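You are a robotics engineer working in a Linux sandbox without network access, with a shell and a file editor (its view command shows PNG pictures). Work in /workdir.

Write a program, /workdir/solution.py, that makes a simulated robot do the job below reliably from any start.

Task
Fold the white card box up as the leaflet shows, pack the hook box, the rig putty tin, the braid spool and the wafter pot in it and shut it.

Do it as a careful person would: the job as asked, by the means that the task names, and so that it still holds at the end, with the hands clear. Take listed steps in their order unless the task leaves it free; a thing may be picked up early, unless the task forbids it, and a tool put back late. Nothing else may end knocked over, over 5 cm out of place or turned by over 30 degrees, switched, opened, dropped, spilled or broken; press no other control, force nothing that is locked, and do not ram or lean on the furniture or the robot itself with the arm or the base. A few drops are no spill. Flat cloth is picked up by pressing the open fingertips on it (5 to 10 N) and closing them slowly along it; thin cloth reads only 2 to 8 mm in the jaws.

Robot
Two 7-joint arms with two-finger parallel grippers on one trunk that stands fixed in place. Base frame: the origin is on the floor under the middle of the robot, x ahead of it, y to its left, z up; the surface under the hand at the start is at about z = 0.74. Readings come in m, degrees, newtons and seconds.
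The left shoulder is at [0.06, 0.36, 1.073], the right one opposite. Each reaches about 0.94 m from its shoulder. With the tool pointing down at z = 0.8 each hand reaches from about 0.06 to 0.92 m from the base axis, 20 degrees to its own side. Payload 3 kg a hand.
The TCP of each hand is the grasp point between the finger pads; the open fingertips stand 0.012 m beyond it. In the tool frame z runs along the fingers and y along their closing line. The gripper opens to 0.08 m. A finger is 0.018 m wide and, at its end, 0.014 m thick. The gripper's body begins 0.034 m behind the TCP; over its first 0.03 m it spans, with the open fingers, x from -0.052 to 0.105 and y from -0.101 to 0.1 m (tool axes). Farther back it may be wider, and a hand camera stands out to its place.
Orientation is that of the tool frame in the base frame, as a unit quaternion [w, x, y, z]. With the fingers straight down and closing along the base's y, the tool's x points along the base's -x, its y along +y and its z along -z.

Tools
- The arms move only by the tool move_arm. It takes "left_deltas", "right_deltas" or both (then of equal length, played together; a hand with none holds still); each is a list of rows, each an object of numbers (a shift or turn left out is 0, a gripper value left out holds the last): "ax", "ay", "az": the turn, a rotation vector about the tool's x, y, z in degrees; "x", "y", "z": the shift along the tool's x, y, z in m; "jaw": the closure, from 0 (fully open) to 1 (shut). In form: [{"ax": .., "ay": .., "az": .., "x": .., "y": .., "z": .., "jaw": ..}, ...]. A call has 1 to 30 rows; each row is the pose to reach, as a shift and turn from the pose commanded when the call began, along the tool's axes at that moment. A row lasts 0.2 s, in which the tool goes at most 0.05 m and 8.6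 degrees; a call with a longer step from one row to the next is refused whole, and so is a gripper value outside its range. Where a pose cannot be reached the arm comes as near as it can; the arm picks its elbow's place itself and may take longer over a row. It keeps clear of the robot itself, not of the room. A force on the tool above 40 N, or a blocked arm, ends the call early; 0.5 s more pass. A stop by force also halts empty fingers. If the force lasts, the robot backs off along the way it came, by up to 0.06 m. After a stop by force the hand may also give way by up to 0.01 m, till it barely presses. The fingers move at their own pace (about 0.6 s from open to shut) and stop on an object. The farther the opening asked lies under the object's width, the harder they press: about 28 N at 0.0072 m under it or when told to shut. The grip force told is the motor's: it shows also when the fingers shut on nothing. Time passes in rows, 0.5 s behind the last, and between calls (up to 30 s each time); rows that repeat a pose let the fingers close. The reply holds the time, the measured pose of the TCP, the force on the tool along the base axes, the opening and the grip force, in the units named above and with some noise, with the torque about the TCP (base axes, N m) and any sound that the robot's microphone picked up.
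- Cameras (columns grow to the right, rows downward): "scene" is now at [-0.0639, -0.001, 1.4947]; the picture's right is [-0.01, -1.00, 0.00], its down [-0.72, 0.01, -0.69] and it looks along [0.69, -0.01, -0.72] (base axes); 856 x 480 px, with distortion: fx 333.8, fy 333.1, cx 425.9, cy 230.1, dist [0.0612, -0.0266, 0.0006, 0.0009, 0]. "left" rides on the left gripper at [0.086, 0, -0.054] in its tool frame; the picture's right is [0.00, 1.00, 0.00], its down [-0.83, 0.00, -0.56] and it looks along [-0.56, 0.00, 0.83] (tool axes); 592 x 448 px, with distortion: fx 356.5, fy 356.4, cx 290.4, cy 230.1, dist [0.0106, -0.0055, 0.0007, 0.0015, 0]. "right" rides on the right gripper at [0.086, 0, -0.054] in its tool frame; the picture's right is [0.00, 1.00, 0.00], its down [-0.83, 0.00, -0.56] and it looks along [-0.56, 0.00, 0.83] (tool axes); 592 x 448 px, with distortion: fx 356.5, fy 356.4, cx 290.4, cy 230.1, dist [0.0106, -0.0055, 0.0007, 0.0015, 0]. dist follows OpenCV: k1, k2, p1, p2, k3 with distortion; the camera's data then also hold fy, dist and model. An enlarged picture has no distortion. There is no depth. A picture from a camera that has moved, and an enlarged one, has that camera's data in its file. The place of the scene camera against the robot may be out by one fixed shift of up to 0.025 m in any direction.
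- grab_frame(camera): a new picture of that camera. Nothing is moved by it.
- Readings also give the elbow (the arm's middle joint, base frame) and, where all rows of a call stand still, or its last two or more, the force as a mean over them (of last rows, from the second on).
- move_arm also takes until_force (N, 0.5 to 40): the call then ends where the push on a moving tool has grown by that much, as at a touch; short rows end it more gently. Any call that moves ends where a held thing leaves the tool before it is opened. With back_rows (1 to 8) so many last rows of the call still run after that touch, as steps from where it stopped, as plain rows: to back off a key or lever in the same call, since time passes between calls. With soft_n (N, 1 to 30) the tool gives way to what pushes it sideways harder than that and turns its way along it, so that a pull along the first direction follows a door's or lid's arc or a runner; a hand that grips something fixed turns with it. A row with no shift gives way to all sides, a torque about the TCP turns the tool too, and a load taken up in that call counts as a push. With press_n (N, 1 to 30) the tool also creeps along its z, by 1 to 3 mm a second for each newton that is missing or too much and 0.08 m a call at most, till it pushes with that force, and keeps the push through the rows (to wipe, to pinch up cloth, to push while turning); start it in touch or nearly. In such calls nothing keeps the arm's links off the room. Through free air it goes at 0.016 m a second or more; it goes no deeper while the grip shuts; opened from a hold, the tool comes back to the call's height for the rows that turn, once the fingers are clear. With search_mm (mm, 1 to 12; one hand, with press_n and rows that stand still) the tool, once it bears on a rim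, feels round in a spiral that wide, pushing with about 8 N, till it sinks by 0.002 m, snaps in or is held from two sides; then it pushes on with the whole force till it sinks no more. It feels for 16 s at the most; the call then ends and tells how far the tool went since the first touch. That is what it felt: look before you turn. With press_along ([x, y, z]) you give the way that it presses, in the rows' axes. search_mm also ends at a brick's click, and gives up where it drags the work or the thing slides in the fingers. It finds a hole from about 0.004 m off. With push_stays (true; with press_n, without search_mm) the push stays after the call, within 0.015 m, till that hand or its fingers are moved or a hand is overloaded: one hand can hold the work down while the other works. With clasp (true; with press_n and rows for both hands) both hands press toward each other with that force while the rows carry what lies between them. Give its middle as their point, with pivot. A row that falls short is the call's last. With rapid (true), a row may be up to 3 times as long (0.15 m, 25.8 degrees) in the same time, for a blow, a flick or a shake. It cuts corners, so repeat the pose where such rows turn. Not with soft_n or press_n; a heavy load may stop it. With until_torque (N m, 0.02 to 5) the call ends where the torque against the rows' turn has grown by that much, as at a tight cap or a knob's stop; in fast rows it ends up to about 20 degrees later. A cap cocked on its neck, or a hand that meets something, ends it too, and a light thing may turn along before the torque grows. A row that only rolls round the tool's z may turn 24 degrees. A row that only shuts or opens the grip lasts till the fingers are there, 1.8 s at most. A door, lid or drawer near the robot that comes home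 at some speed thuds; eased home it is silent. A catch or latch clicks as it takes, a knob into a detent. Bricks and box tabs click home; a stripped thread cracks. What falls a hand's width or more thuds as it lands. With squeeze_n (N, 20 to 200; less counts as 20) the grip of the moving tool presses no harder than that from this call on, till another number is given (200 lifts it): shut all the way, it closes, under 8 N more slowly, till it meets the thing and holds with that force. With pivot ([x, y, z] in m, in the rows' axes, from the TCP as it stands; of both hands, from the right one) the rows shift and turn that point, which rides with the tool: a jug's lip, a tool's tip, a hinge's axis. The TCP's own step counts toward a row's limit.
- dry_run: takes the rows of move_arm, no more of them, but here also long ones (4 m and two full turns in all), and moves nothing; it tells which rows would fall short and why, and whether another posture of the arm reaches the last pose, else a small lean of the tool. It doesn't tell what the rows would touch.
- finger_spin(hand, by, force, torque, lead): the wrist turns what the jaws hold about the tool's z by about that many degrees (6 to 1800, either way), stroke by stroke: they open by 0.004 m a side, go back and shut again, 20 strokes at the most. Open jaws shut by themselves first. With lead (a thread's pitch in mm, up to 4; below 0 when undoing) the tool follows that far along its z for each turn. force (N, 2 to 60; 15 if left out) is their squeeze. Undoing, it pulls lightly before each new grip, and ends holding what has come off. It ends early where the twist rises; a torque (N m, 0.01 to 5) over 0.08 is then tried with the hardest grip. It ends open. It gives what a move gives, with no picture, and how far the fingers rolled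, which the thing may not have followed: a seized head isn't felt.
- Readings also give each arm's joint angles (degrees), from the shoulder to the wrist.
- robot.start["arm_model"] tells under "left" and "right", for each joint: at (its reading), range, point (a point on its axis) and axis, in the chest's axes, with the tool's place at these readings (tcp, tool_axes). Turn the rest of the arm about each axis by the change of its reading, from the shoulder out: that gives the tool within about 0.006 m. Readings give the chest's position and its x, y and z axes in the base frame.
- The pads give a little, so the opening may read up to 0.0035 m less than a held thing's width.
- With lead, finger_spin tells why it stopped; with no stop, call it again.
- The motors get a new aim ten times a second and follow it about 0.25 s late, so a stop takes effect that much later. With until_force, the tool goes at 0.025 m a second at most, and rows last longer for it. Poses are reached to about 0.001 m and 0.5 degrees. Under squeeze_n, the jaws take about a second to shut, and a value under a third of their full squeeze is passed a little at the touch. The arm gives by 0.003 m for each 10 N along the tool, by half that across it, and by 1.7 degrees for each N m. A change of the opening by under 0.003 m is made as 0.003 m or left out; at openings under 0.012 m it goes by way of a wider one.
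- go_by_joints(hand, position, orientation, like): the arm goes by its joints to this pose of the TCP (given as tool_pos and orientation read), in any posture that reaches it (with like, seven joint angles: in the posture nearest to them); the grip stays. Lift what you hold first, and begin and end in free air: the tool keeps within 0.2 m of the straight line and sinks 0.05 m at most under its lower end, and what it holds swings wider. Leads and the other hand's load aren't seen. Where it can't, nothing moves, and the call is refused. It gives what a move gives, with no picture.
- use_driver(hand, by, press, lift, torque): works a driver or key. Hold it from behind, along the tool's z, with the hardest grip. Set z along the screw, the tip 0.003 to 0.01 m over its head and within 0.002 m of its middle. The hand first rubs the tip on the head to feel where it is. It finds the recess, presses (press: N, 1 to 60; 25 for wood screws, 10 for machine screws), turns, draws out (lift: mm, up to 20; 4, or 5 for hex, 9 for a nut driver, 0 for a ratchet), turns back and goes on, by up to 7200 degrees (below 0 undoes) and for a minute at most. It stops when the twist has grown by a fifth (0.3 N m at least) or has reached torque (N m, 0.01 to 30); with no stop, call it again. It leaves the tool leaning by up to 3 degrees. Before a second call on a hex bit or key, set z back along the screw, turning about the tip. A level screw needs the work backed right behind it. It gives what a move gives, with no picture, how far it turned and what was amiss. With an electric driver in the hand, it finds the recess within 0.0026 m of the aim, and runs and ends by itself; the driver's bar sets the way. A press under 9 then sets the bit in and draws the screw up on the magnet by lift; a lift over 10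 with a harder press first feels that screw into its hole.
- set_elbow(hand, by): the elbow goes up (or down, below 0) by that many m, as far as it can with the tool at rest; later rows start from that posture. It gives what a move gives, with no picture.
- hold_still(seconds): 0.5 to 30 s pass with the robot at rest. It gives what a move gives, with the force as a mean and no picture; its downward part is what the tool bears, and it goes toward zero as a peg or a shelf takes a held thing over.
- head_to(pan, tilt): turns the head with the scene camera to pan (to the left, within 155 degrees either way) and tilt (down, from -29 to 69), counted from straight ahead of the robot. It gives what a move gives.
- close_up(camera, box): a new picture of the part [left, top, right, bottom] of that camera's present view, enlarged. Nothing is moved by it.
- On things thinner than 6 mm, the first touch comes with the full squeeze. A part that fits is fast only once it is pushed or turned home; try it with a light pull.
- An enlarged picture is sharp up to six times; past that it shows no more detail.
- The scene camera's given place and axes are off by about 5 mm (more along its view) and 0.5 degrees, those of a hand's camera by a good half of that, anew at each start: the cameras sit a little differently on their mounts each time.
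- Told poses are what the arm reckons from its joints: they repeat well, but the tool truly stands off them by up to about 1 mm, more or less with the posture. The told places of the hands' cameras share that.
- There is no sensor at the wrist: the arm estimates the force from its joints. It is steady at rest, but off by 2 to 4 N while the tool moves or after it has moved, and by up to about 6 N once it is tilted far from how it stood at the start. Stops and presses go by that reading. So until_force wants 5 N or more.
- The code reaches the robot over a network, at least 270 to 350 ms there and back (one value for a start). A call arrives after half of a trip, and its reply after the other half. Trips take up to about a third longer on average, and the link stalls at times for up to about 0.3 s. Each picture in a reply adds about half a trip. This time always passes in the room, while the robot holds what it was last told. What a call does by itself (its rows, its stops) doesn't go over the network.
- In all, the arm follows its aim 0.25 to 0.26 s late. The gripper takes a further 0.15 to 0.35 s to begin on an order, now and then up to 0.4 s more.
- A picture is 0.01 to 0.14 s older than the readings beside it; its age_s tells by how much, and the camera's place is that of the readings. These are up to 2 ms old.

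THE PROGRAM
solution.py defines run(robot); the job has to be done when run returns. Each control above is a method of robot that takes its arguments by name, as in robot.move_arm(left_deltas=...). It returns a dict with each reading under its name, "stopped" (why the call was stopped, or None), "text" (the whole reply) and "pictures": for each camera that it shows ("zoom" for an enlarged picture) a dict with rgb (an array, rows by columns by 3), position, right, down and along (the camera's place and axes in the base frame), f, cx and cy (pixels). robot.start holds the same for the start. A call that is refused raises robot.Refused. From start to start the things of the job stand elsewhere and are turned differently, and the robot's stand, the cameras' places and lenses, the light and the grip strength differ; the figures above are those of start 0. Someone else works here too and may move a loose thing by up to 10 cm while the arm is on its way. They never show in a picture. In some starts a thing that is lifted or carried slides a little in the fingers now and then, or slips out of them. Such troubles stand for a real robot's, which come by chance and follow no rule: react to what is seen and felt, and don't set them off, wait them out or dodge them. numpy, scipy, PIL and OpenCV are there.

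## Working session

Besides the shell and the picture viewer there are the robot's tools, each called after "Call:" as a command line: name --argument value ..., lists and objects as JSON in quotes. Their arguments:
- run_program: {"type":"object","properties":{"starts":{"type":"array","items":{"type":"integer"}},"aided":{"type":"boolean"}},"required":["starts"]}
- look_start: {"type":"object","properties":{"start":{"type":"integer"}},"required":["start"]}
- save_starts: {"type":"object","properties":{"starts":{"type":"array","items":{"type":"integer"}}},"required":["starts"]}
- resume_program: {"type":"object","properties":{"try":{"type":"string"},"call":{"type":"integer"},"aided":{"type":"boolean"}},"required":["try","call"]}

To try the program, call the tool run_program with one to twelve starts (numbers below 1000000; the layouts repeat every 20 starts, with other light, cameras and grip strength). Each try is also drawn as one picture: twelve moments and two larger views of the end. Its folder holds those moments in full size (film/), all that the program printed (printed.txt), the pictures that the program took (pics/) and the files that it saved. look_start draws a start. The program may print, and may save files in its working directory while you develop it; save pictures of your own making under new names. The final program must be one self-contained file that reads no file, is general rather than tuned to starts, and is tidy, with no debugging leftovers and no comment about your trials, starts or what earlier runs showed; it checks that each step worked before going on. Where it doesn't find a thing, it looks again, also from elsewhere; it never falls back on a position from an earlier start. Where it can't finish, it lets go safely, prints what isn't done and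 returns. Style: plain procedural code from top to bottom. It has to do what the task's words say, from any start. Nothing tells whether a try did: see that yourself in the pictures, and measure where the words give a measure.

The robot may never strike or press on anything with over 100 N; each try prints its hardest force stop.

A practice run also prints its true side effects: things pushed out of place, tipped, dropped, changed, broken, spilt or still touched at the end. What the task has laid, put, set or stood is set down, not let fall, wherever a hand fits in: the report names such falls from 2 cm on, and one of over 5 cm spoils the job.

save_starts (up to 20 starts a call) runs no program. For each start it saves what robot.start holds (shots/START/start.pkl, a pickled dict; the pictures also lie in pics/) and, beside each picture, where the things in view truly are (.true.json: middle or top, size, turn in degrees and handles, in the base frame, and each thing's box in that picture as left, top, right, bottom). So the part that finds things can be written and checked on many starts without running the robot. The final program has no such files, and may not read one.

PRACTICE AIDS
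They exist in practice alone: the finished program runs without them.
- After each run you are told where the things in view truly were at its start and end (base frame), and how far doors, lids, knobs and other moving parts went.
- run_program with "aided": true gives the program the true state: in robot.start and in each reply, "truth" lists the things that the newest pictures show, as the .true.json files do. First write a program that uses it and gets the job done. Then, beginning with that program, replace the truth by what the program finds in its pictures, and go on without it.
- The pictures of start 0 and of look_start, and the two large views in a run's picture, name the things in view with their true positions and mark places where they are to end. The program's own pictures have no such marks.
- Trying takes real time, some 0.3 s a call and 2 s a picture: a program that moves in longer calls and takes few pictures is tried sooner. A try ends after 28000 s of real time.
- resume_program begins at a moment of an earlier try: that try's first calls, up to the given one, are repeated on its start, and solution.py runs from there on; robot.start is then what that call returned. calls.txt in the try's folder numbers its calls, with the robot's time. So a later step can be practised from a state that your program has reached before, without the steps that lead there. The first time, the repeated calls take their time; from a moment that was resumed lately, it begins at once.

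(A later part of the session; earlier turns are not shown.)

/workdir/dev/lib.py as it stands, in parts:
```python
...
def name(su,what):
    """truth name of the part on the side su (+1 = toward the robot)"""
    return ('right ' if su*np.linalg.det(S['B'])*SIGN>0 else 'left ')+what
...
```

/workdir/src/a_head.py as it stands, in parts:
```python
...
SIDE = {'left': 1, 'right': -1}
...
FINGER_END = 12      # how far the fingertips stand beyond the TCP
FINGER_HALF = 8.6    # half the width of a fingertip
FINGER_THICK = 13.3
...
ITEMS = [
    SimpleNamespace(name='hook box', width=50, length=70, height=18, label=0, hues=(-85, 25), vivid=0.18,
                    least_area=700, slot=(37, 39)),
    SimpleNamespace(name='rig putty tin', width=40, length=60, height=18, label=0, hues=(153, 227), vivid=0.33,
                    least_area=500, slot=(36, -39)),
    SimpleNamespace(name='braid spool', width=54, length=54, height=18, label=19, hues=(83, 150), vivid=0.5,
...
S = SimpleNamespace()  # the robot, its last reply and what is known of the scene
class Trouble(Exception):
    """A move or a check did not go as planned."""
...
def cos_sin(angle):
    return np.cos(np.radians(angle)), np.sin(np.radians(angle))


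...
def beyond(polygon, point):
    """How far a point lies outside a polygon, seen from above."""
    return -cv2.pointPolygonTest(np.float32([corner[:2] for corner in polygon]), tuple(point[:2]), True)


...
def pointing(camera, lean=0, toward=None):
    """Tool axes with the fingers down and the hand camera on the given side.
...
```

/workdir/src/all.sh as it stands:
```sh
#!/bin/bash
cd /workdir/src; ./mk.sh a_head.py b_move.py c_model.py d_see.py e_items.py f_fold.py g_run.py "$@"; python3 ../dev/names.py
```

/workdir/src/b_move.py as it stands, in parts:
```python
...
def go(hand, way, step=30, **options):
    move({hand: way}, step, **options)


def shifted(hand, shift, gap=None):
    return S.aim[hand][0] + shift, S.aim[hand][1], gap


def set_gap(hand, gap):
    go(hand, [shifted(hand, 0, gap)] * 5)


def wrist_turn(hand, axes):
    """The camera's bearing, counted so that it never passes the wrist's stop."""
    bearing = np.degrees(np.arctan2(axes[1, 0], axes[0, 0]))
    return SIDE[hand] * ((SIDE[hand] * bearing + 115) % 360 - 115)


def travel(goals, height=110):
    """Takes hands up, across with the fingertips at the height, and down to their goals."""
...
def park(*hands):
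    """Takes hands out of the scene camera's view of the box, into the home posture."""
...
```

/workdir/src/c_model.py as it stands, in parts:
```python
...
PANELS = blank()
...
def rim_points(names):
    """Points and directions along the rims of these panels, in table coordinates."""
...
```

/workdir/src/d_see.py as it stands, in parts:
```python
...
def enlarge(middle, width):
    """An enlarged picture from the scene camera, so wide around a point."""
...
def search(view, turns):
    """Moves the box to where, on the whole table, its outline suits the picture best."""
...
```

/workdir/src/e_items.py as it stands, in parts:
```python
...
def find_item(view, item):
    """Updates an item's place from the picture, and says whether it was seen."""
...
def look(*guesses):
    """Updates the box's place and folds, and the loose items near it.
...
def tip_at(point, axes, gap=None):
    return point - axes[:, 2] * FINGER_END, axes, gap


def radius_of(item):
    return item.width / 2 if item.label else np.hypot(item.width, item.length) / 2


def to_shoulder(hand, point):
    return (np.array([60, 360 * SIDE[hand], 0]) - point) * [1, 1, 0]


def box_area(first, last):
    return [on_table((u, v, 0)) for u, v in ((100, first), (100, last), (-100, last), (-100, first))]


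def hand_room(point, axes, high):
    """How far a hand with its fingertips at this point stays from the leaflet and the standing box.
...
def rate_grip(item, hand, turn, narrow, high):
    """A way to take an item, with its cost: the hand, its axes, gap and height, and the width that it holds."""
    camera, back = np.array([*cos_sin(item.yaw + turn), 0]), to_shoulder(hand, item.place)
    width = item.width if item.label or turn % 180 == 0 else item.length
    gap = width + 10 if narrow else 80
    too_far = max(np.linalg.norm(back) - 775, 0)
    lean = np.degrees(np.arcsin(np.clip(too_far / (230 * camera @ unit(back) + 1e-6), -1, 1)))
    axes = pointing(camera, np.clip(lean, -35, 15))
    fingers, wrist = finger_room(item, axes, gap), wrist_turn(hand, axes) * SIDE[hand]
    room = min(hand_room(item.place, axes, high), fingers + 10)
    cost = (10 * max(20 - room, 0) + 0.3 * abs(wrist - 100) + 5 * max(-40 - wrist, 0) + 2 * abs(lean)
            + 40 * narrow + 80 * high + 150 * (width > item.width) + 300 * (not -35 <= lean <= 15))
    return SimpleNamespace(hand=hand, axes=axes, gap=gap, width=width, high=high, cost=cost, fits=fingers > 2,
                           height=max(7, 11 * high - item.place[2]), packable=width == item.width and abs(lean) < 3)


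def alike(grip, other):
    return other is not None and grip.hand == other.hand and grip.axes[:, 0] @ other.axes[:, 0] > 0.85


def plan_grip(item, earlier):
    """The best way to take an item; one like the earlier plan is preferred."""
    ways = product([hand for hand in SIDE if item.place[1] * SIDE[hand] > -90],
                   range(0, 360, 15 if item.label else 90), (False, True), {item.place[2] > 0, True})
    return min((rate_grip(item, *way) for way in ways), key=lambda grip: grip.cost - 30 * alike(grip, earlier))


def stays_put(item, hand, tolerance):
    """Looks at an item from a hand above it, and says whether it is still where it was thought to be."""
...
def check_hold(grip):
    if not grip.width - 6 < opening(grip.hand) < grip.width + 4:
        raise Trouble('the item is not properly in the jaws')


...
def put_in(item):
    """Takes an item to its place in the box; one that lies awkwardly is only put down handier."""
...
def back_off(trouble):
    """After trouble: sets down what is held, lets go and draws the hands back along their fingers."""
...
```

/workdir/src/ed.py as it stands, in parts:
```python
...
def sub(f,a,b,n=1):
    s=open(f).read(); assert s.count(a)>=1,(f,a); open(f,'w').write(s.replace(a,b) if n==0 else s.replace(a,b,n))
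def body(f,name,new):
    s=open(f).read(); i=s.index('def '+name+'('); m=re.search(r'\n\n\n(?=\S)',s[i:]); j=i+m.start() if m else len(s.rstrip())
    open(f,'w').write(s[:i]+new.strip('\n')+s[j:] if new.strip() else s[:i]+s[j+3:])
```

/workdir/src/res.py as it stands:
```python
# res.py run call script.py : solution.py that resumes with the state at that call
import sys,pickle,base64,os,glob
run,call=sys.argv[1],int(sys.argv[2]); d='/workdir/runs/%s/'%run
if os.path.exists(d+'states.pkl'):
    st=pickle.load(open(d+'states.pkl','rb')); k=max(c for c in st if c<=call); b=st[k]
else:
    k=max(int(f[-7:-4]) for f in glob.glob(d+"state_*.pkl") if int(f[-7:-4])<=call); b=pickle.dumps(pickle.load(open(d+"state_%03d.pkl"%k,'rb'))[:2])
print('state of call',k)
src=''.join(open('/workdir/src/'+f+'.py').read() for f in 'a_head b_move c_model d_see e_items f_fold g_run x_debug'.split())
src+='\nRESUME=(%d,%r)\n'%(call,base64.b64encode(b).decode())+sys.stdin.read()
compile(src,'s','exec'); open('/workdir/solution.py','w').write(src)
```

```bash
cd /workdir; cut -c1-520 runs/094_start120/log.txt | head -60
```

```text
[323] [816.6 243.  272. ] [-18.4, 58.2, 55.3, 55.5, -44.6, 84.3, -50.6]
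[323] dict_keys(['stopped', 'text', 'time', 'left_tool_pos', 'left_orientation', 'left_wrist_force', 'left_ft_torque', 'left_opening', 'left_gripper_force', 'left_joint angles', 'left_elbow', 'right_tool_pos', 'right_orientation', 'right_wrist_force', 'right_ft_torque', 'right_opening', 'right_gripper_force', 'right_joint angles', 'right_elbow', "left joints allow a turn about the tool's z of", 'chest position', 'chest axes', 'head pan, tilt', 'truth', 'pictures', 'arm_model'])
[323] plan namespace(hand='left', axes=array([[ 0.4, -0.9,  0.3],
       [-0.7, -0.5, -0.5],
       [ 0.6,  0. , -0.8]]), gap=80, width=52, high=np.False_, cost=np.float64(270.22582986182596), fits=True, height=7, packable=np.False_)
[323] TEXT left hand would fall short: row 1, 2, 3 (row 1: the arm is stretched; short by 0.064 m and 113.0 degrees; no c
[323] -90 0 {'stopped': None, 'text': 'left hand would fall short: row 1, 2, 3 (row 1: the arm is stretched; short by 0.064 m and 113.0 degrees; no clear posture reaches the last pose from here)', 'left hand would fall short': 'row 1, 2, 3 (row 1: the arm is stretched; short by 0.064 m and 113.0 degrees; no clear posture reaches the last pose from here)', 'truth': [{'name': 'white card box', 'centre': [0.492, -0.001, 0.741], 'size': [0.193, 0.183, 0.003], 'yaw': -180.0, 'tilt': 0, 'foot_top_z': [0.74, 0.743]}, {'na
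[323] TEXT left hand would fall short: row 1, 2, 3 (row 1: the arm is stretched; short by 0.038 m and 64.0 degrees; no cl
[323] -90 10 {'stopped': None, 'text': 'left hand would fall short: row 1, 2, 3 (row 1: the arm is stretched; short by 0.038 m and 64.0 degrees; no clear posture reaches the last pose from here)', 'left hand would fall short': 'row 1, 2, 3 (row 1: the arm is stretched; short by 0.038 m and 64.0 degrees; no clear posture reaches the last pose from here)', 'truth': [{'name': 'white card box', 'centre': [0.492, -0.001, 0.741], 'size': [0.193, 0.183, 0.003], 'yaw': -180.0, 'tilt': 0, 'foot_top_z': [0.74, 0.743]}, {'nam
[323] -90 20 {'stopped': None, 'text': 'every row is in reach', 'every row is in reach': '', 'truth': [{'name': 'white card box', 'centre': [0.492, -0.001, 0.741], 'size': [0.193, 0.183, 0.003], 'yaw': -180.0, 'tilt': 0, 'foot_top_z': [0.74, 0.743]}, {'name': 'hook box', 'centre': [0.456, -0.043, 0.752], 'size': [0.05, 0.07, 0.018], 'yaw': -179.0, 'tilt': 0, 'foot_top_z': [0.743, 0.761]}, {'name': 'white card box inside', 'top': [0.492, -0.003, 0.743], 'size': [0.166, 0.146], 'yaw': -180.0}, {'name': 'rig putty tin
[323] -90 30 {'stopped': None, 'text': 'every row is in reach', 'every row is in reach': '', 'truth': [{'name': 'white card box', 'centre': [0.492, -0.001, 0.741], 'size': [0.193, 0.183, 0.003], 'yaw': -180.0, 'tilt': 0, 'foot_top_z': [0.74, 0.743]}, {'name': 'hook box', 'centre': [0.456, -0.043, 0.752], 'size': [0.05, 0.07, 0.018], 'yaw': -179.0, 'tilt': 0, 'foot_top_z': [0.743, 0.761]}, {'name': 'white card box inside', 'top': [0.492, -0.003, 0.743], 'size': [0.166, 0.146], 'yaw': -180.0}, {'name': 'rig putty tin
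[323] -90 40 {'stopped': None, 'text': 'every row is in reach', 'every row is in reach': '', 'truth': [{'name': 'white card box', 'centre': [0.492, -0.001, 0.741], 'size': [0.193, 0.183, 0.003], 'yaw': -180.0, 'tilt': 0, 'foot_top_z': [0.74, 0.743]}, {'name': 'hook box', 'centre': [0.456, -0.043, 0.752], 'size': [0.05, 0.07, 0.018], 'yaw': -179.0, 'tilt': 0, 'foot_top_z': [0.743, 0.761]}, {'name': 'white card box inside', 'top': [0.492, -0.003, 0.743], 'size': [0.166, 0.146], 'yaw': -180.0}, {'name': 'rig putty tin
[323] TEXT left hand would fall short: row 1, 2, 3 (row 1: the arm is stretched; short by 0.064 m and 112.0 degrees; no c
[323] -60 0 {'stopped': None, 'text': 'left hand would fall short: row 1, 2, 3 (row 1: the arm is stretched; short by 0.064 m and 112.0 degrees; no clear posture reaches the last pose from here)', 'left hand would fall short': 'row 1, 2, 3 (row 1: the arm is stretched; short by 0.064 m and 112.0 degrees; no clear posture reaches the last pose from here)', 'truth': [{'name': 'white card box', 'centre': [0.492, -0.001, 0.741], 'size': [0.193, 0.183, 0.003], 'yaw': -180.0, 'tilt': 0, 'foot_top_z': [0.74, 0.743]}, {'na
[323] TEXT left hand would fall short: row 1, 2, 3 (row 1: the arm is stretched; short by 0.037 m and 63.0 degrees; no cl
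[323] -60 10 {'stopped': None, 'text': 'left hand would fall short: row 1, 2, 3 (row 1: the arm is stretched; short by 0.037 m and 63.0 degrees; no clear posture reaches the last pose from here)', 'left hand would fall short': 'row 1, 2, 3 (row 1: the arm is stretched; short by 0.037 m and 63.0 degrees; no clear posture reaches the last pose from here)', 'truth': [{'name': 'white card box', 'centre': [0.492, -0.001, 0.741], 'size': [0.193, 0.183, 0.003], 'yaw': -180.0, 'tilt': 0, 'foot_top_z': [0.74, 0.743]}, {'nam
[323] TEXT left hand would fall short: row 1, 2, 3 (row 1: joint 7 at its end (1 is at the shoulder); short by 0.004 m an
[323] -60 20 {'stopped': None, 'text': 'left hand would fall short: row 1, 2, 3 (row 1: joint 7 at its end (1 is at the shoulder); short by 0.004 m and 5.0 degrees; another posture of the arm reaches the last pose)', 'left hand would fall short': 'row 1, 2, 3 (row 1: joint 7 at its end (1 is at the shoulder); short by 0.004 m and 5.0 degrees; another posture of the arm reaches the last pose)', 'truth': [{'name': 'white card box', 'centre': [0.492, -0.001, 0.741], 'size': [0.193, 0.183, 0.003], 'yaw': -180.0, 'tilt'
[323] -60 30 {'stopped': None, 'text': 'every row is in reach', 'every row is in reach': '', 'truth': [{'name': 'white card box', 'centre': [0.492, -0.001, 0.741], 'size': [0.193, 0.183, 0.003], 'yaw': -180.0, 'tilt': 0, 'foot_top_z': [0.74, 0.743]}, {'name': 'hook box', 'centre': [0.456, -0.043, 0.752], 'size': [0.05, 0.07, 0.018], 'yaw': -179.0, 'tilt': 0, 'foot_top_z': [0.743, 0.761]}, {'name': 'white card box inside', 'top': [0.492, -0.003, 0.743], 'size': [0.166, 0.146], 'yaw': -180.0}, {'name': 'rig putty tin
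[323] -60 40 {'stopped': None, 'text': 'every row is in reach', 'every row is in reach': '', 'truth': [{'name': 'white card box', 'centre': [0.492, -0.001, 0.741], 'size': [0.193, 0.183, 0.003], 'yaw': -180.0, 'tilt': 0, 'foot_top_z': [0.74, 0.743]}, {'name': 'hook box', 'centre': [0.456, -0.043, 0.752], 'size': [0.05, 0.07, 0.018], 'yaw': -179.0, 'tilt': 0, 'foot_top_z': [0.743, 0.761]}, {'name': 'white card box inside', 'top': [0.492, -0.003, 0.743], 'size': [0.166, 0.146], 'yaw': -180.0}, {'name': 'rig putty tin
[323] TEXT left hand would fall short: row 1, 2, 3 (row 1: the arm is stretched; short by 0.064 m and 92.0 degrees; no cl
[323] -30 0 {'stopped': None, 'text': 'left hand would fall short: row 1, 2, 3 (row 1: the arm is stretched; short by 0.064 m and 92.0 degrees; no clear posture reaches the last pose from here)', 'left hand would fall short': 'row 1, 2, 3 (row 1: the arm is stretched; short by 0.064 m and 92.0 degrees; no clear posture reaches the last pose from here)', 'truth': [{'name': 'white card box', 'centre': [0.492, -0.001, 0.741], 'size': [0.193, 0.183, 0.003], 'yaw': -180.0, 'tilt': 0, 'foot_top_z': [0.74, 0.743]}, {'name
[323] TEXT left hand would fall short: row 1, 2, 3 (row 1: the arm is stretched; short by 0.038 m and 54.0 degrees; no cl
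[323] -30 10 {'stopped': None, 'text': 'left hand would fall short: row 1, 2, 3 (row 1: the arm is stretched; short by 0.038 m and 54.0 degrees; no clear posture reaches the last pose from here)', 'left hand would fall short': 'row 1, 2, 3 (row 1: the arm is stretched; short by 0.038 m and 54.0 degrees; no clear posture reaches the last pose from here)', 'truth': [{'name': 'white card box', 'centre': [0.492, -0.001, 0.741], 'size': [0.193, 0.183, 0.003], 'yaw': -180.0, 'tilt': 0, 'foot_top_z': [0.74, 0.743]}, {'nam
[323] -30 20 {'stopped': None, 'text': 'every row is in reach', 'every row is in reach': '', 'truth': [{'name': 'white card box', 'centre': [0.492, -0.001, 0.741], 'size': [0.193, 0.183, 0.003], 'yaw': -180.0, 'tilt': 0, 'foot_top_z': [0.74, 0.743]}, {'name': 'hook box', 'centre': [0.456, -0.043, 0.752], 'size': [0.05, 0.07, 0.018], 'yaw': -179.0, 'tilt': 0, 'foot_top_z': [0.743, 0.761]}, {'name': 'white card box inside', 'top': [0.492, -0.003, 0.743], 'size': [0.166, 0.146], 'yaw': -180.0}, {'name': 'rig putty tin
[323] -30 30 {'stopped': None, 'text': 'every row is in reach', 'every row is in reach': '', 'truth': [{'name': 'white card box', 'centre': [0.492, -0.001, 0.741], 'size': [0.193, 0.183, 0.003], 'yaw': -180.0, 'tilt': 0, 'foot_top_z': [0.74, 0.743]}, {'name': 'hook box', 'centre': [0.456, -0.043, 0.752], 'size': [0.05, 0.07, 0.018], 'yaw': -179.0, 'tilt': 0, 'foot_top_z': [0.743, 0.761]}, {'name': 'white card box inside', 'top': [0.492, -0.003, 0.743], 'size': [0.166, 0.146], 'yaw': -180.0}, {'name': 'rig putty tin
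[323] -30 40 {'stopped': None, 'text': 'every row is in reach', 'every row is in reach': '', 'truth': [{'name': 'white card box', 'centre': [0.492, -0.001, 0.741], 'size': [0.193, 0.183, 0.003], 'yaw': -180.0, 'tilt': 0, 'foot_top_z': [0.74, 0.743]}, {'name': 'hook box', 'centre': [0.456, -0.043, 0.752], 'size': [0.05, 0.07, 0.018], 'yaw': -179.0, 'tilt': 0, 'foot_top_z': [0.743, 0.761]}, {'name': 'white card box inside', 'top': [0.492, -0.003, 0.743], 'size': [0.166, 0.146], 'yaw': -180.0}, {'name': 'rig putty tin
[323] TEXT left hand would fall short: row 1, 2, 3 (row 1: the arm is stretched; short by 0.065 m and 73.0 degrees; no cl
[323] 0 0 {'stopped': None, 'text': 'left hand would fall short: row 1, 2, 3 (row 1: the arm is stretched; short by 0.065 m and 73.0 degrees; no clear posture reaches the last pose from here)', 'left hand would fall short': 'row 1, 2, 3 (row 1: the arm is stretched; short by 0.065 m and 73.0 degrees; no clear posture reaches the last pose from here)', 'truth': [{'name': 'white card box', 'centre': [0.492, -0.001, 0.741], 'size': [0.193, 0.183, 0.003], 'yaw': -180.0, 'tilt': 0, 'foot_top_z': [0.74, 0.743]}, {'name':
[323] TEXT left hand would fall short: row 1, 2, 3 (row 1: the arm is stretched; short by 0.04 m and 44.0 degrees; no cle
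[323] 0 10 {'stopped': None, 'text': 'left hand would fall short: row 1, 2, 3 (row 1: the arm is stretched; short by 0.04 m and 44.0 degrees; no clear posture reaches the last pose from here)', 'left hand would fall short': 'row 1, 2, 3 (row 1: the arm is stretched; short by 0.04 m and 44.0 degrees; no clear posture reaches the last pose from here)', 'truth': [{'name': 'white card box', 'centre': [0.492, -0.001, 0.741], 'size': [0.193, 0.183, 0.003], 'yaw': -180.0, 'tilt': 0, 'foot_top_z': [0.74, 0.743]}, {'name': 
[323] 0 20 {'stopped': None, 'text': 'every row is in reach', 'every row is in reach': '', 'truth': [{'name': 'white card box', 'centre': [0.492, -0.001, 0.741], 'size': [0.193, 0.183, 0.003], 'yaw': -180.0, 'tilt': 0, 'foot_top_z': [0.74, 0.743]}, {'name': 'hook box', 'centre': [0.456, -0.043, 0.752], 'size': [0.05, 0.07, 0.018], 'yaw': -179.0, 'tilt': 0, 'foot_top_z': [0.743, 0.761]}, {'name': 'white card box inside', 'top': [0.492, -0.003, 0.743], 'size': [0.166, 0.146], 'yaw': -180.0}, {'name': 'rig putty tin',
[323] 0 30 {'stopped': None, 'text': 'every row is in reach', 'every row is in reach': '', 'truth': [{'name': 'white card box', 'centre': [0.492, -0.001, 0.741], 'size': [0.193, 0.183, 0.003], 'yaw': -180.0, 'tilt': 0, 'foot_top_z': [0.74, 0.743]}, {'name': 'hook box', 'centre': [0.456, -0.043, 0.752], 'size': [0.05, 0.07, 0.018], 'yaw': -179.0, 'tilt': 0, 'foot_top_z': [0.743, 0.761]}, {'name': 'white card box inside', 'top': [0.492, -0.003, 0.743], 'size': [0.166, 0.146], 'yaw': -180.0}, {'name': 'rig putty tin',
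[323] 0 40 {'stopped': None, 'text': 'every row is in reach', 'every row is in reach': '', 'truth': [{'name': 'white card box', 'centre': [0.492, -0.001, 0.741], 'size': [0.193, 0.183, 0.003], 'yaw': -180.0, 'tilt': 0, 'foot_top_z': [0.74, 0.743]}, {'name': 'hook box', 'centre': [0.456, -0.043, 0.752], 'size': [0.05, 0.07, 0.018], 'yaw': -179.0, 'tilt': 0, 'foot_top_z': [0.743, 0.761]}, {'name': 'white card box inside', 'top': [0.492, -0.003, 0.743], 'size': [0.166, 0.146], 'yaw': -180.0}, {'name': 'rig putty tin',
[323] TEXT left hand would fall short: row 1, 2, 3 (row 1: the arm is stretched; short by 0.065 m and 52.0 degrees; no cl
[323] 30 0 {'stopped': None, 'text': 'left hand would fall short: row 1, 2, 3 (row 1: the arm is stretched; short by 0.065 m and 52.0 degrees; no clear posture reaches the last pose from here)', 'left hand would fall short': 'row 1, 2, 3 (row 1: the arm is stretched; short by 0.065 m and 52.0 degrees; no clear posture reaches the last pose from here)', 'truth': [{'name': 'white card box', 'centre': [0.492, -0.001, 0.741], 'size': [0.193, 0.183, 0.003], 'yaw': -180.0, 'tilt': 0, 'foot_top_z': [0.74, 0.743]}, {'name'
[323] TEXT left hand would fall short: row 1, 2, 3 (row 1: the arm is stretched; short by 0.043 m and 33.0 degrees; no cl
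[323] 30 10 {'stopped': None, 'text': 'left hand would fall short: row 1, 2, 3 (row 1: the arm is stretched; short by 0.043 m and 33.0 degrees; no clear posture reaches the last pose from here)', 'left hand would fall short': 'row 1, 2, 3 (row 1: the arm is stretched; short by 0.043 m and 33.0 degrees; no clear posture reaches the last pose from here)', 'truth': [{'name': 'white card box', 'centre': [0.492, -0.001, 0.741], 'size': [0.193, 0.183, 0.003], 'yaw': -180.0, 'tilt': 0, 'foot_top_z': [0.74, 0.743]}, {'name
[323] 30 20 {'stopped': None, 'text': 'every row is in reach', 'every row is in reach': '', 'truth': [{'name': 'white card box', 'centre': [0.492, -0.001, 0.741], 'size': [0.193, 0.183, 0.003], 'yaw': -180.0, 'tilt': 0, 'foot_top_z': [0.74, 0.743]}, {'name': 'hook box', 'centre': [0.456, -0.043, 0.752], 'size': [0.05, 0.07, 0.018], 'yaw': -179.0, 'tilt': 0, 'foot_top_z': [0.743, 0.761]}, {'name': 'white card box inside', 'top': [0.492, -0.003, 0.743], 'size': [0.166, 0.146], 'yaw': -180.0}, {'name': 'rig putty tin'
[323] 30 30 {'stopped': None, 'text': 'every row is in reach', 'every row is in reach': '', 'truth': [{'name': 'white card box', 'centre': [0.492, -0.001, 0.741], 'size': [0.193, 0.183, 0.003], 'yaw': -180.0, 'tilt': 0, 'foot_top_z': [0.74, 0.743]}, {'name': 'hook box', 'centre': [0.456, -0.043, 0.752], 'size': [0.05, 0.07, 0.018], 'yaw': -179.0, 'tilt': 0, 'foot_top_z': [0.743, 0.761]}, {'name': 'white card box inside', 'top': [0.492, -0.003, 0.743], 'size': [0.166, 0.146], 'yaw': -180.0}, {'name': 'rig putty tin'
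[323] 30 40 {'stopped': None, 'text': 'every row is in reach', 'every row is in reach': '', 'truth': [{'name': 'white card box', 'centre': [0.492, -0.001, 0.741], 'size': [0.193, 0.183, 0.003], 'yaw': -180.0, 'tilt': 0, 'foot_top_z': [0.74, 0.743]}, {'name': 'hook box', 'centre': [0.456, -0.043, 0.752], 'size': [0.05, 0.07, 0.018], 'yaw': -179.0, 'tilt': 0, 'foot_top_z': [0.743, 0.761]}, {'name': 'white card box inside', 'top': [0.492, -0.003, 0.743], 'size': [0.166, 0.146], 'yaw': -180.0}, {'name': 'rig putty tin'
[323] TEXT left hand would fall short: row 1, 2, 3 (row 1: the arm is stretched; short by 0.065 m and 31.0 degrees; no cl
[323] 60 0 {'stopped': None, 'text': 'left hand would fall short: row 1, 2, 3 (row 1: the arm is stretched; short by 0.065 m and 31.0 degrees; no clear posture reaches the last pose from here)', 'left hand would fall short': 'row 1, 2, 3 (row 1: the arm is stretched; short by 0.065 m and 31.0 degrees; no clear posture reaches the last pose from here)', 'truth': [{'name': 'white card box', 'centre': [0.492, -0.001, 0.741], 'size': [0.193, 0.183, 0.003], 'yaw': -180.0, 'tilt': 0, 'foot_top_z': [0.74, 0.743]}, {'name'
[323] TEXT left hand would fall short: row 1, 2, 3 (row 1: the arm is stretched; short by 0.044 m and 21.0 degrees; no cl
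[323] 60 10 {'stopped': None, 'text': 'left hand would fall short: row 1, 2, 3 (row 1: the arm is stretched; short by 0.044 m and 21.0 degrees; no clear posture reaches the last pose from here)', 'left hand would fall short': 'row 1, 2, 3 (row 1: the arm is stretched; short by 0.044 m and 21.0 degrees; no clear posture reaches the last pose from here)', 'truth': [{'name': 'white card box', 'centre': [0.492, -0.001, 0.741], 'size': [0.193, 0.183, 0.003], 'yaw': -180.0, 'tilt': 0, 'foot_top_z': [0.74, 0.743]}, {'name
[323] 60 20 {'stopped': None, 'text': 'every row is in reach', 'every row is in reach': '', 'truth': [{'name': 'white card box', 'centre': [0.492, -0.001, 0.741], 'size': [0.193, 0.183, 0.003], 'yaw': -180.0, 'tilt': 0, 'foot_top_z': [0.74, 0.743]}, {'name': 'hook box', 'centre': [0.456, -0.043, 0.752], 'size': [0.05, 0.07, 0.018], 'yaw': -179.0, 'tilt': 0, 'foot_top_z': [0.743, 0.761]}, {'name': 'white card box inside', 'top': [0.492, -0.003, 0.743], 'size': [0.166, 0.146], 'yaw': -180.0}, {'name': 'rig putty tin'
[323] 60 30 {'stopped': None, 'text': 'every row is in reach', 'every row is in reach': '', 'truth': [{'name': 'white card box', 'centre': [0.492, -0.001, 0.741], 'size': [0.193, 0.183, 0.003], 'yaw': -180.0, 'tilt': 0, 'foot_top_z': [0.74, 0.743]}, {'name': 'hook box', 'centre': [0.456, -0.043, 0.752], 'size': [0.05, 0.07, 0.018], 'yaw': -179.0, 'tilt': 0, 'foot_top_z': [0.743, 0.761]}, {'name': 'white card box inside', 'top': [0.492, -0.003, 0.743], 'size': [0.166, 0.146], 'yaw': -180.0}, {'name': 'rig putty tin'
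[323] 60 40 {'stopped': None, 'text': 'every row is in reach', 'every row is in reach': '', 'truth': [{'name': 'white card box', 'centre': [0.492, -0.001, 0.741], 'size': [0.193, 0.183, 0.003], 'yaw': -180.0, 'tilt': 0, 'foot_top_z': [0.74, 0.743]}, {'name': 'hook box', 'centre': [0.456, -0.043, 0.752], 'size': [0.05, 0.07, 0.018], 'yaw': -179.0, 'tilt': 0, 'foot_top_z': [0.743, 0.761]}, {'name': 'white card box inside', 'top': [0.492, -0.003, 0.743], 'size': [0.166, 0.146], 'yaw': -180.0}, {'name': 'rig putty tin'
[323] TEXT left hand would fall short: row 1, 2, 3 (row 1: the arm is stretched; short by 0.065 m and 11.0 degrees; no cl
[323] 90 0 {'stopped': None, 'text': 'left hand would fall short: row 1, 2, 3 (row 1: the arm is stretched; short by 0.065 m and 11.0 degrees; no clear posture reaches the last pose from here)', 'left hand would fall short': 'row 1, 2, 3 (row 1: the arm is stretched; short by 0.065 m and 11.0 degrees; no clear posture reaches the last pose from here)', 'truth': [{'name': 'white card box', 'centre': [0.492, -0.001, 0.741], 'size': [0.193, 0.183, 0.003], 'yaw': -180.0, 'tilt': 0, 'foot_top_z': [0.74, 0.743]}, {'name'
[323] TEXT left hand would fall short: row 1, 2, 3 (row 1: the arm is stretched; short by 0.042 m and 8.0 degrees; no cle
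[323] 90 10 {'stopped': None, 'text': 'left hand would fall short: row 1, 2, 3 (row 1: the arm is stretched; short by 0.042 m and 8.0 degrees; no clear posture reaches the last pose from here)', 'left hand would fall short': 'row 1, 2, 3 (row 1: the arm is stretched; short by 0.042 m and 8.0 degrees; no clear posture reaches the last pose from here)', 'truth': [{'name': 'white card box', 'centre': [0.492, -0.001, 0.741], 'size': [0.193, 0.183, 0.003], 'yaw': -180.0, 'tilt': 0, 'foot_top_z': [0.74, 0.743]}, {'name':
[323] 90 20 {'stopped': None, 'text': 'every row is in reach', 'every row is in reach': '', 'truth': [{'name': 'white card box', 'centre': [0.492, -0.001, 0.741], 'size': [0.193, 0.183, 0.003], 'yaw': -180.0, 'tilt': 0, 'foot_top_z': [0.74, 0.743]}, {'name': 'hook box', 'centre': [0.456, -0.043, 0.752], 'size': [0.05, 0.07, 0.018], 'yaw': -179.0, 'tilt': 0, 'foot_top_z': [0.743, 0.761]}, {'name': 'white card box inside', 'top': [0.492, -0.003, 0.743], 'size': [0.166, 0.146], 'yaw': -180.0}, {'name': 'rig putty tin'
[323] 90 30 {'stopped': None, 'text': 'every row is in reach', 'every row is in reach': '', 'truth': [{'name': 'white card box', 'centre': [0.492, -0.001, 0.741], 'size': [0.193, 0.183, 0.003], 'yaw': -180.0, 'tilt': 0, 'foot_top_z': [0.74, 0.743]}, {'name': 'hook box', 'centre': [0.456, -0.043, 0.752], 'size': [0.05, 0.07, 0.018], 'yaw': -179.0, 'tilt': 0, 'foot_top_z': [0.743, 0.761]}, {'name': 'white card box inside', 'top': [0.492, -0.003, 0.743], 'size': [0.166, 0.146], 'yaw': -180.0}, {'name': 'rig putty tin'
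[323] 90 40 {'stopped': None, 'text': 'every row is in reach', 'every row is in reach': '', 'truth': [{'name': 'white card box', 'centre': [0.492, -0.001, 0.741], 'size': [0.193, 0.183, 0.003], 'yaw': -180.0, 'tilt': 0, 'foot_top_z': [0.74, 0.743]}, {'name': 'hook box', 'centre': [0.456, -0.043, 0.752], 'size': [0.05, 0.07, 0.018], 'yaw': -179.0, 'tilt': 0, 'foot_top_z': [0.743, 0.761]}, {'name': 'white card box inside', 'top': [0.492, -0.003, 0.743], 'size': [0.166, 0.146], 'yaw': -180.0}, {'name': 'rig putty tin'
[323] TEXT left hand would fall short: row 1, 2, 3 (row 1: the arm is stretched; short by 0.065 m and 11.0 degrees; no cl
[323] 120 0 {'stopped': None, 'text': 'left hand would fall short: row 1, 2, 3 (row 1: the arm is stretched; short by 0.065 m and 11.0 degrees; no clear posture reaches the last pose from here)', 'left hand would fall short': 'row 1, 2, 3 (row 1: the arm is stretched; short by 0.065 m and 11.0 degrees; no clear posture reaches the last pose from here)', 'truth': [{'name': 'white card box', 'centre': [0.492, -0.001, 0.741], 'size': [0.193, 0.183, 0.003], 'yaw': -180.0, 'tilt': 0, 'foot_top_z': [0.74, 0.743]}, {'name
[323] TEXT left hand would fall short: row 1, 2, 3 (row 1: the arm is stretched; short by 0.042 m and 8.0 degrees; no cle
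[323] 120 10 {'stopped': None, 'text': 'left hand would fall short: row 1, 2, 3 (row 1: the arm is stretched; short by 0.042 m and 8.0 degrees; no clear posture reaches the last pose from here)', 'left hand would fall short': 'row 1, 2, 3 (row 1: the arm is stretched; short by 0.042 m and 8.0 degrees; no clear posture reaches the last pose from here)', 'truth': [{'name': 'white card box', 'centre': [0.492, -0.001, 0.741], 'size': [0.193, 0.183, 0.003], 'yaw': -180.0, 'tilt': 0, 'foot_top_z': [0.74, 0.743]}, {'name'
[323] 120 20 {'stopped': None, 'text': 'every row is in reach', 'every row is in reach': '', 'truth': [{'name': 'white card box', 'centre': [0.492, -0.001, 0.741], 'size': [0.193, 0.183, 0.003], 'yaw': -180.0, 'tilt': 0, 'foot_top_z': [0.74, 0.743]}, {'name': 'hook box', 'centre': [0.456, -0.043, 0.752], 'size': [0.05, 0.07, 0.018], 'yaw': -179.0, 'tilt': 0, 'foot_top_z': [0.743, 0.761]}, {'name': 'white card box inside', 'top': [0.492, -0.003, 0.743], 'size': [0.166, 0.146], 'yaw': -180.0}, {'name': 'rig putty tin
```

```bash
cd /workdir; cat > dev/plans.py <<'E'
import sys,glob,pickle,re,numpy as np
src=''.join(open('/workdir/src/'+f+'.py').read() for f in 'a_head b_move c_model d_see e_items f_fold g_run'.split())
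exec(src)
np.set_printoptions(precision=0,suppress=True,linewidth=200)
def layouts():
    got={}
    for d in sorted(glob.glob('/workdir/runs/*/states.pkl')):
        L=int(re.search(r'start(\d+)',d)[1])%20
        st=pickle.load(open(d,'rb'))
        for c in sorted(st):
            s,it=pickle.loads(st[c])
            if s.get('overhead')==260 and not any(i['packed'] for i in it) and 'ends' in s and 'leaflet' in s and s['fold']['back']>20 and all('place' in i for i in it): got[L]=(d,c,s,it); break
    return got
def load(s,it):
    vars(S).update(s)
    for i,d in zip(ITEMS,it): i.place,i.yaw,i.packed=d['place'].copy(),d['yaw'],False
if __name__=='__main__':
  rng=np.random.default_rng(0); tot=np.zeros(6)
  for L,(d,c,s,it) in sorted(layouts().items()):
    load(s,it); row=[]; cnt=np.zeros(6)
    for item in ITEMS:
        p0=item.place.copy(); row.append('%d,%d r%d'%(*p0[:2],np.linalg.norm(to_shoulder('left' if p0[1]>0 else 'right',p0))))
        for k in range(25):
            a=rng.uniform(0,360); item.place=p0+np.array([*cos_sin(a),0])*rng.uniform(50,100); r=radius_of(item)
            if beyond(S.leaflet,item.place)<r+5 or beyond(box_area(-95,330),item.place)<r+10 or item.place[0]<S.edge+r or any(np.linalg.norm(o.place-item.place)<r+radius_of(o) for o in ITEMS if o is not item): continue
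            g=plan_grip(item,None); lean=np.degrees(np.arcsin(-g.axes[2,0])); w=wrist_turn(g.hand,g.axes)*SIDE[g.hand]
            room=hand_room(item.place,g.axes,g.high)
            cnt+=[1,not -30<=lean<=15,w<-40,room<5,not g.fits,abs(lean)>3]
        item.place=p0
    print(L,d[14:26],c,'edge %d'%S.edge,row,cnt); tot+=cnt
  print('n, lean, wrist, room, nofit, leaned',tot)
E
python3 dev/plans.py
```

```text
0 093_start120 262 edge 371 ['767,-423 r710', '814,-314 r755', '495,335 r436', '815,243 r764'] [81.  2.  2.  8.  0. 15.]
1 075_start101 307 edge 422 ['574,-471 r525', '487,-531 r460', '753,386 r693', '504,315 r446'] [69.  0.  0.  1.  0.  0.]
2 073_start102 287 edge 371 ['614,-476 r566', '500,-458 r451', '437,331 r378', '745,395 r686'] [83.  0.  0.  9.  0.  0.]
3 080_start103 270 edge 371 ['794,-339 r734', '557,-474 r510', '496,351 r436', '711,434 r656'] [100.   0.   0.   0.   0.   9.]
4 093_start124 266 edge 371 ['649,-427 r592', '505,-490 r463', '824,279 r768', '525,455 r475'] [99.  0.  0.  4.  0. 10.]
5 073_start105 298 edge 422 ['704,-478 r654', '560,-462 r510', '892,349 r832', '806,260 r752'] [89.  6.  0.  2.  0. 30.]
6 080_start106 274 edge 368 ['449,-478 r407', '716,-405 r657', '732,217 r687', '706,462 r654'] [88.  0.  0.  2.  0.  0.]
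7 075_start107 301 edge 516 ['892,-477 r840', '695,-528 r657', '584,384 r524', '703,384 r643'] [90.  3.  1.  0.  0. 22.]
8 080_start108 257 edge 422 ['746,-382 r686', '643,-322 r584', '527,507 r489', '638,476 r589'] [82.  0.  0.  0.  0.  0.]
9 080_start109 269 edge 418 ['715,-547 r681', '512,-585 r505', '789,280 r733', '512,318 r454'] [93.  0.  0.  0.  0.  9.]
10 075_start110 284 edge 368 ['440,-559 r429', '703,-542 r668', '475,321 r417', '732,301 r674'] [94.  0.  0.  0.  0.  0.]
11 080_start111 284 edge 422 ['586,-611 r582', '777,-570 r747', '792,339 r732', '763,234 r714'] [92.  0.  0.  3.  0. 22.]
12 080_start112 284 edge 371 ['706,-481 r658', '680,-371 r621', '614,456 r562', '700,310 r642'] [78.  0.  0.  0.  0.  0.]
13 093_start133 274 edge 371 ['465,-529 r439', '819,-458 r765', '735,206 r693', '579,293 r523'] [93.  0.  0.  1.  0.  8.]
14 084_start114 292 edge 422 ['731,-473 r680', '611,-475 r562', '757,359 r697', '575,320 r516'] [88.  0.  0.  0.  0.  1.]
15 075_start115 291 edge 422 ['758,-453 r704', '532,-464 r483', '700,292 r643', '870,335 r810'] [96.  2.  0.  5.  0. 18.]
16 093_start136 261 edge 371 ['755,-576 r728', '665,-592 r648', '703,343 r644', '745,114 r728'] [77.  0.  0.  1.  0. 14.]
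17 084_start117 281 edge 371 ['466,-467 r420', '749,-332 r690', '711,402 r653', '517,374 r457'] [94.  0.  0.  4.  0.  1.]
18 084_start118 284 edge 422 ['811,-474 r759', '573,-493 r530', '763,267 r709', '615,319 r556'] [100.   2.   0.   1.   0.   7.]
19 084_start119 289 edge 371 ['715,-432 r659', '447,-505 r413', '434,362 r374', '610,316 r551'] [85.  0.  0.  0.  0.  0.]
n, lean, wrist, room, nofit, leaned [1771.   15.    3.   41.    0.  166.]
```

```bash
cd /workdir; cat > dev/plans2.py <<'E'
exec(open('/workdir/dev/plans.py').read().split("if __name__")[0])
rng=np.random.default_rng(0)
for L,(d,c,s,it) in sorted(layouts().items()):
    load(s,it); out=[]
    for item in ITEMS:
        p0=item.place.copy()
        for k in range(25):
            a=rng.uniform(0,360); item.place=p0+np.array([*cos_sin(a),0])*rng.uniform(50,100); r=radius_of(item)
            if beyond(S.leaflet,item.place)<r+5 or beyond(box_area(-95,330),item.place)<r+10 or item.place[0]<S.edge+r or any(np.linalg.norm(o.place-item.place)<r+radius_of(o) for o in ITEMS if o is not item): continue
            g=plan_grip(item,None); lean=np.degrees(np.arcsin(-g.axes[2,0])); w=wrist_turn(g.hand,g.axes)*SIDE[g.hand]
            room=hand_room(item.place,g.axes,g.high)
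            if room<5: out.append('%s leaf%d box%d room%d lean%d w%d'%(item.name[:1],beyond(S.leaflet,item.place),beyond(box_area(-95,330),item.place),room,lean,w))
        item.place=p0
    if out: print(L,'; '.join(out[:5]))
E
python3 dev/plans2.py
```

```text
0 r leaf98 box259 room-6 lean4 w172; r leaf51 box195 room-2 lean0 w172; r leaf78 box289 room-24 lean12 w172; r leaf104 box146 room4 lean0 w82; r leaf94 box310 room-6 lean-17 w-8
1 h leaf356 box54 room-16 lean0 w114
2 h leaf323 box56 room0 lean0 w104; h leaf300 box56 room-2 lean0 w104; h leaf295 box69 room4 lean0 w104; r leaf331 box47 room-3 lean0 w66; r leaf349 box50 room0 lean0 w66
4 w leaf425 box48 room0 lean0 w60; w leaf441 box36 room-16 lean0 w105; w leaf456 box44 room-5 lean0 w120; w leaf442 box42 room-10 lean0 w105
5 r leaf370 box55 room0 lean0 w94; r leaf354 box50 room-3 lean0 w94
6 h leaf388 box82 room-5 lean0 w146; h leaf398 box88 room3 lean0 w146
11 r leaf101 box328 room-1 lean-12 w12; r leaf83 box325 room-19 lean-14 w12; r leaf107 box315 room3 lean-8 w12
13 r leaf80 box288 room-27 lean-10 w18
15 r leaf289 box73 room-4 lean0 w46; r leaf337 box76 room-17 lean0 w46; r leaf313 box72 room-22 lean0 w46; r leaf384 box85 room-9 lean0 w46; r leaf326 box50 room-43 lean0 w46
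16 b leaf370 box41 room2 lean0 w45
17 h leaf474 box77 room-1 lean0 w120; h leaf471 box74 room-4 lean0 w120; h leaf468 box67 room-1 lean0 w120; h leaf438 box81 room2 lean0 w120
18 r leaf343 box72 room0 lean0 w114
```

```bash
cd /workdir/src; python3 - <<'E'
from ed import *
f='e_items.py'
sub(f,"""    return SimpleNamespace(hand=hand, axes=axes, gap=gap, width=width, high=high, cost=cost, fits=fingers > 2,
                           height=max(7, 11 * high - item.place[2]), packable=width == item.width and abs(lean) < 3)
""","""    return SimpleNamespace(hand=hand, axes=axes, gap=gap, width=width, high=high, cost=cost, fits=fingers > 2,
                           height=max(7, 11 * high - item.place[2]), packable=width == item.width and abs(lean) < 3,
                           easy=room > 4 and wrist > -40 and -25 < lean < 15)
""")
body(f,'pick_up','''def space_at(item, hand, point):
    """How well an item at this point would lie for a hand: its tightest margin."""
    box = cv2.convexHull(np.float32(rim_points(PANELS)[0][:, :2]))[:, 0]
    return min([beyond(S.leaflet, point), beyond(box, point), 890 - np.linalg.norm(to_shoulder(hand, point)),
                70 + min(point[0] - S.edge, point[1] - S.ends[0], S.ends[1] - point[1])]
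               + [np.linalg.norm(point - other.place) for other in ITEMS if other is not item])


def slide_out(item):
    """Slides an item to where it is easier to take, with the fingertips pressed on its top."""
    hand = 'left' if item.place[1] > 0 else 'right'
    back = to_shoulder(hand, item.place)
    lean = np.degrees(np.arcsin(np.clip((np.linalg.norm(back) - 760) / 230, 0, 0.75)))
    shift = max((70 * np.array([*cos_sin(angle), 0]) for angle in range(0, 360, 20)),
                key=lambda shift: sum(space_at(item, hand, item.place + shift * part) for part in (0.3, 0.6, 1)))
    bearings = sorted(range(0, 181 if lean < 28 else 46, 15), key=lambda bearing: abs(bearing - 100))
    axes = max((pointing((*cos_sin(bearing * SIDE[hand]), 0), lean, back) for bearing in bearings),
               key=lambda axes: min(25, *(hand_room(item.place + shift * part, axes, True) for part in (0, 1))))
    touch = axes @ (np.array([-FINGER_HALF, -FINGER_THICK, 0]) * np.sign(np.round(axes[2], 2)) + FINGER_END * Z)
    park()
    travel({hand: tip_at(item.place + 85 * Z, axes, 80)}, S.overhead)
    if stays_put(item, hand, 12):
        top = item.place + item.height * Z - touch
        set_gap(hand, 0)
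        go(hand, [(top + 8 * Z, axes, None)], 10, until_force=14)
        go(hand, [(top - 2.5 * Z, axes, None), (top - 2.5 * Z + shift, axes, None)], 3)
        go(hand, [shifted(hand, 40 * Z)], 10)
        item.place = item.place + shift
    park(hand)
    find_item(enlarge(item.place, 780), item)


def pick_up(item):
    """Takes an item, with looks at it on the way down, and returns the grip."""
    grip = plan_grip(item, None)
    for _ in range(6):
        for _ in range(2):
            if not grip.easy and not item.place[2]:
                slide_out(item)
                grip = plan_grip(item, None)
        rough, hand = grip, grip.hand
        travel({hand: tip_at(item.place + 85 * Z, grip.axes, grip.gap)}, S.overhead)
        steady = stays_put(item, hand, 12)
        grip, aim = plan_grip(item, rough), item.place
        if steady and alike(grip, rough):
            if aim[2] and not grip.fits:
                raise Trouble(f'there is no room for the fingers beside the {item.name}')
            go(hand, [tip_at(aim + (item.height + 8) * Z, grip.axes, grip.gap)], 15, until_force=14)
            if stays_put(item, hand, 7):
                break
            grip = plan_grip(item, grip)
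        if grip.hand != hand:
            park(hand)
    else:
        raise Trouble(f'the {item.name} does not stay put')
    go(hand, [tip_at(aim + grip.height * Z, grip.axes)], 5, until_force=14)
    set_gap(hand, 0)
    check_hold(grip)
    return grip
''')
E
grep -n "def pick_up" -A3 e_items.py | head; cat ed.py; python3 res.py 093_start120 321 <<'E'
def main():
    look()
    ITEMS[:]=ITEMS
    item=ITEMS[3]
    for _ in range(3):
        try: put_in(item)
        except Trouble as t: back_off(t)
        park(); look()
        if item.packed: break
E
```

```text
340:def pick_up(item):
341-    """Takes an item, with looks at it on the way down, and returns the grip."""
342-    grip = plan_grip(item, None)
343-    for _ in range(6):
import re
def sub(f,a,b,n=1):
    s=open(f).read(); assert s.count(a)>=1,(f,a); open(f,'w').write(s.replace(a,b) if n==0 else s.replace(a,b,n))
def body(f,name,new):
    s=open(f).read(); i=s.index('def '+name+'('); m=re.search(r'\n\n\n(?=\S)',s[i:]); j=i+m.start() if m else len(s.rstrip())
    open(f,'w').write(s[:i]+new.strip('\n')+s[j:] if new.strip() else s[:i]+s[j+3:])
state of call 321
```

Call:
resume_program --try "093_start120" --call 321 --aided true

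```text
start 120: the program ran to its end; ended at 965 s after 63 calls; force stops 0; side effects: none; picture: runs/095_start120/film.png
truly, at the start (base frame, m): white card box middle [0.614, 0.031, 0.741], turned 167.0 degrees; hook box middle [0.766, -0.426, 0.749], turned 150.0 degrees; white card box inside top [0.614, 0.029, 0.743], turned 167.0 degrees; rig putty tin middle [0.815, -0.316, 0.749], turned 7.0 degrees; braid spool middle [0.492, 0.287, 0.749], turned -140.0 degrees; wafter pot middle [0.818, 0.241, 0.753], turned 23.0 degrees; white card box lid middle [0.561, -0.194, 0.741], turned to 0.0 degrees (shut 90.0, open 0.0); white card box right lid wing middle [0.45, -0.172, 0.741], turned to 0.0 degrees (shut 90.0, open 0.0); white card box lid flap middle [0.536, -0.3, 0.741], turned to 0.0 degrees (shut 90.0, open 0.0); white card box back wall middle [0.587, -0.084, 0.741], turned to -0.0 degrees (shut 90.0, open 0.0); white card box left lid wing middle [0.67, -0.223, 0.741], turned to 0.0 degrees (shut 90.0, open 0.0); white card box inner wall middle [0.655, 0.204, 0.741], turned to -0.0 degrees (shut 90.0, open 0.0); white card box wall top middle [0.648, 0.175, 0.741], turned to -0.0 degrees (shut 90.0, open 0.0); white card box right back ear middle [0.467, -0.055, 0.741], turned to 0.0 degrees (shut 90.0, open 0.0); white card box front wall middle [0.641, 0.146, 0.741], turned to -0.0 degrees (shut 90.0, open 0.0); white card box right front ear middle [0.521, 0.173, 0.741], turned to -0.0 degrees (shut 90.0, open 0.0)
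truly, at the end (base frame, m): white card box middle [0.492, -0.001, 0.741], turned -180.0 degrees; hook box middle [0.456, -0.043, 0.752], turned -179.0 degrees; white card box inside top [0.492, -0.003, 0.743], turned -180.0 degrees; rig putty tin middle [0.456, 0.035, 0.752], turned 0.0 degrees; braid spool middle [0.527, 0.037, 0.752], turned -154.0 degrees; wafter pot middle [0.529, -0.041, 0.756], turned 9.0 degrees; white card box lid flap middle [0.493, -0.289, 0.875], turned to 62.2 degrees (shut 90.0, open 0.0); white card box lid middle [0.493, -0.214, 0.81], turned to -0.7 degrees (shut 90.0, open 0.0); white card box left lid wing middle [0.584, -0.207, 0.83], turned to 93.2 degrees (shut 90.0, open 0.0); white card box right lid wing middle [0.403, -0.207, 0.83], turned to 95.2 degrees (shut 90.0, open 0.0); white card box wall top middle [0.492, 0.087, 0.795], turned to 81.0 degrees (shut 90.0, open 0.0); white card box back wall middle [0.493, -0.116, 0.755], turned to 29.9 degrees (shut 90.0, open 0.0); white card box front wall middle [0.492, 0.091, 0.768], turned to 89.5 degrees (shut 90.0, open 0.0); white card box inner wall middle [0.492, 0.084, 0.769], turned to 98.1 degrees (shut 90.0, open 0.0); white card box left back ear middle [0.56, -0.091, 0.768], turned to 86.0 degrees (shut 90.0, open 0.0); white card box left front ear middle [0.559, 0.088, 0.768], turned to 89.6 degrees (shut 90.0, open 0.0)
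truly, parts that move: white card box lid turns from 90 (shut) to 0 (open) degrees: 0 at the start, -0.7 to 11.8 on the way, -0.7 at the end; white card box right lid wing turns from 90 (shut) to 0 (open) degrees: 0 at the start, 0 to 160.7 on the way, 95.2 at the end; white card box lid flap turns from 90 (shut) to 0 (open) degrees: 0 at the start, 0 to 107.3 on the way, 62.2 at the end; white card box back wall turns from 90 (shut) to 0 (open) degrees: -0 at the start, -0.2 to 29.9 on the way, 29.9 at the end; white card box left lid wing turns from 90 (shut) to 0 (open) degrees: 0 at the start, 0 to 157.6 on the way, 93.2 at the end; white card box inner wall turns from 90 (shut) to 0 (open) degrees: -0 at the start, -0 to 110.4 on the way, 98.1 at the end; white card box wall top turns from 90 (shut) to 0 (open) degrees: -0 at the start, -0.1 to 81 on the way, 81 at the end; white card box right back ear turns from 90 (shut) to 0 (open) degrees: 0 at the start, -44.6 to 146.2 on the way, 85.6 at the end
```

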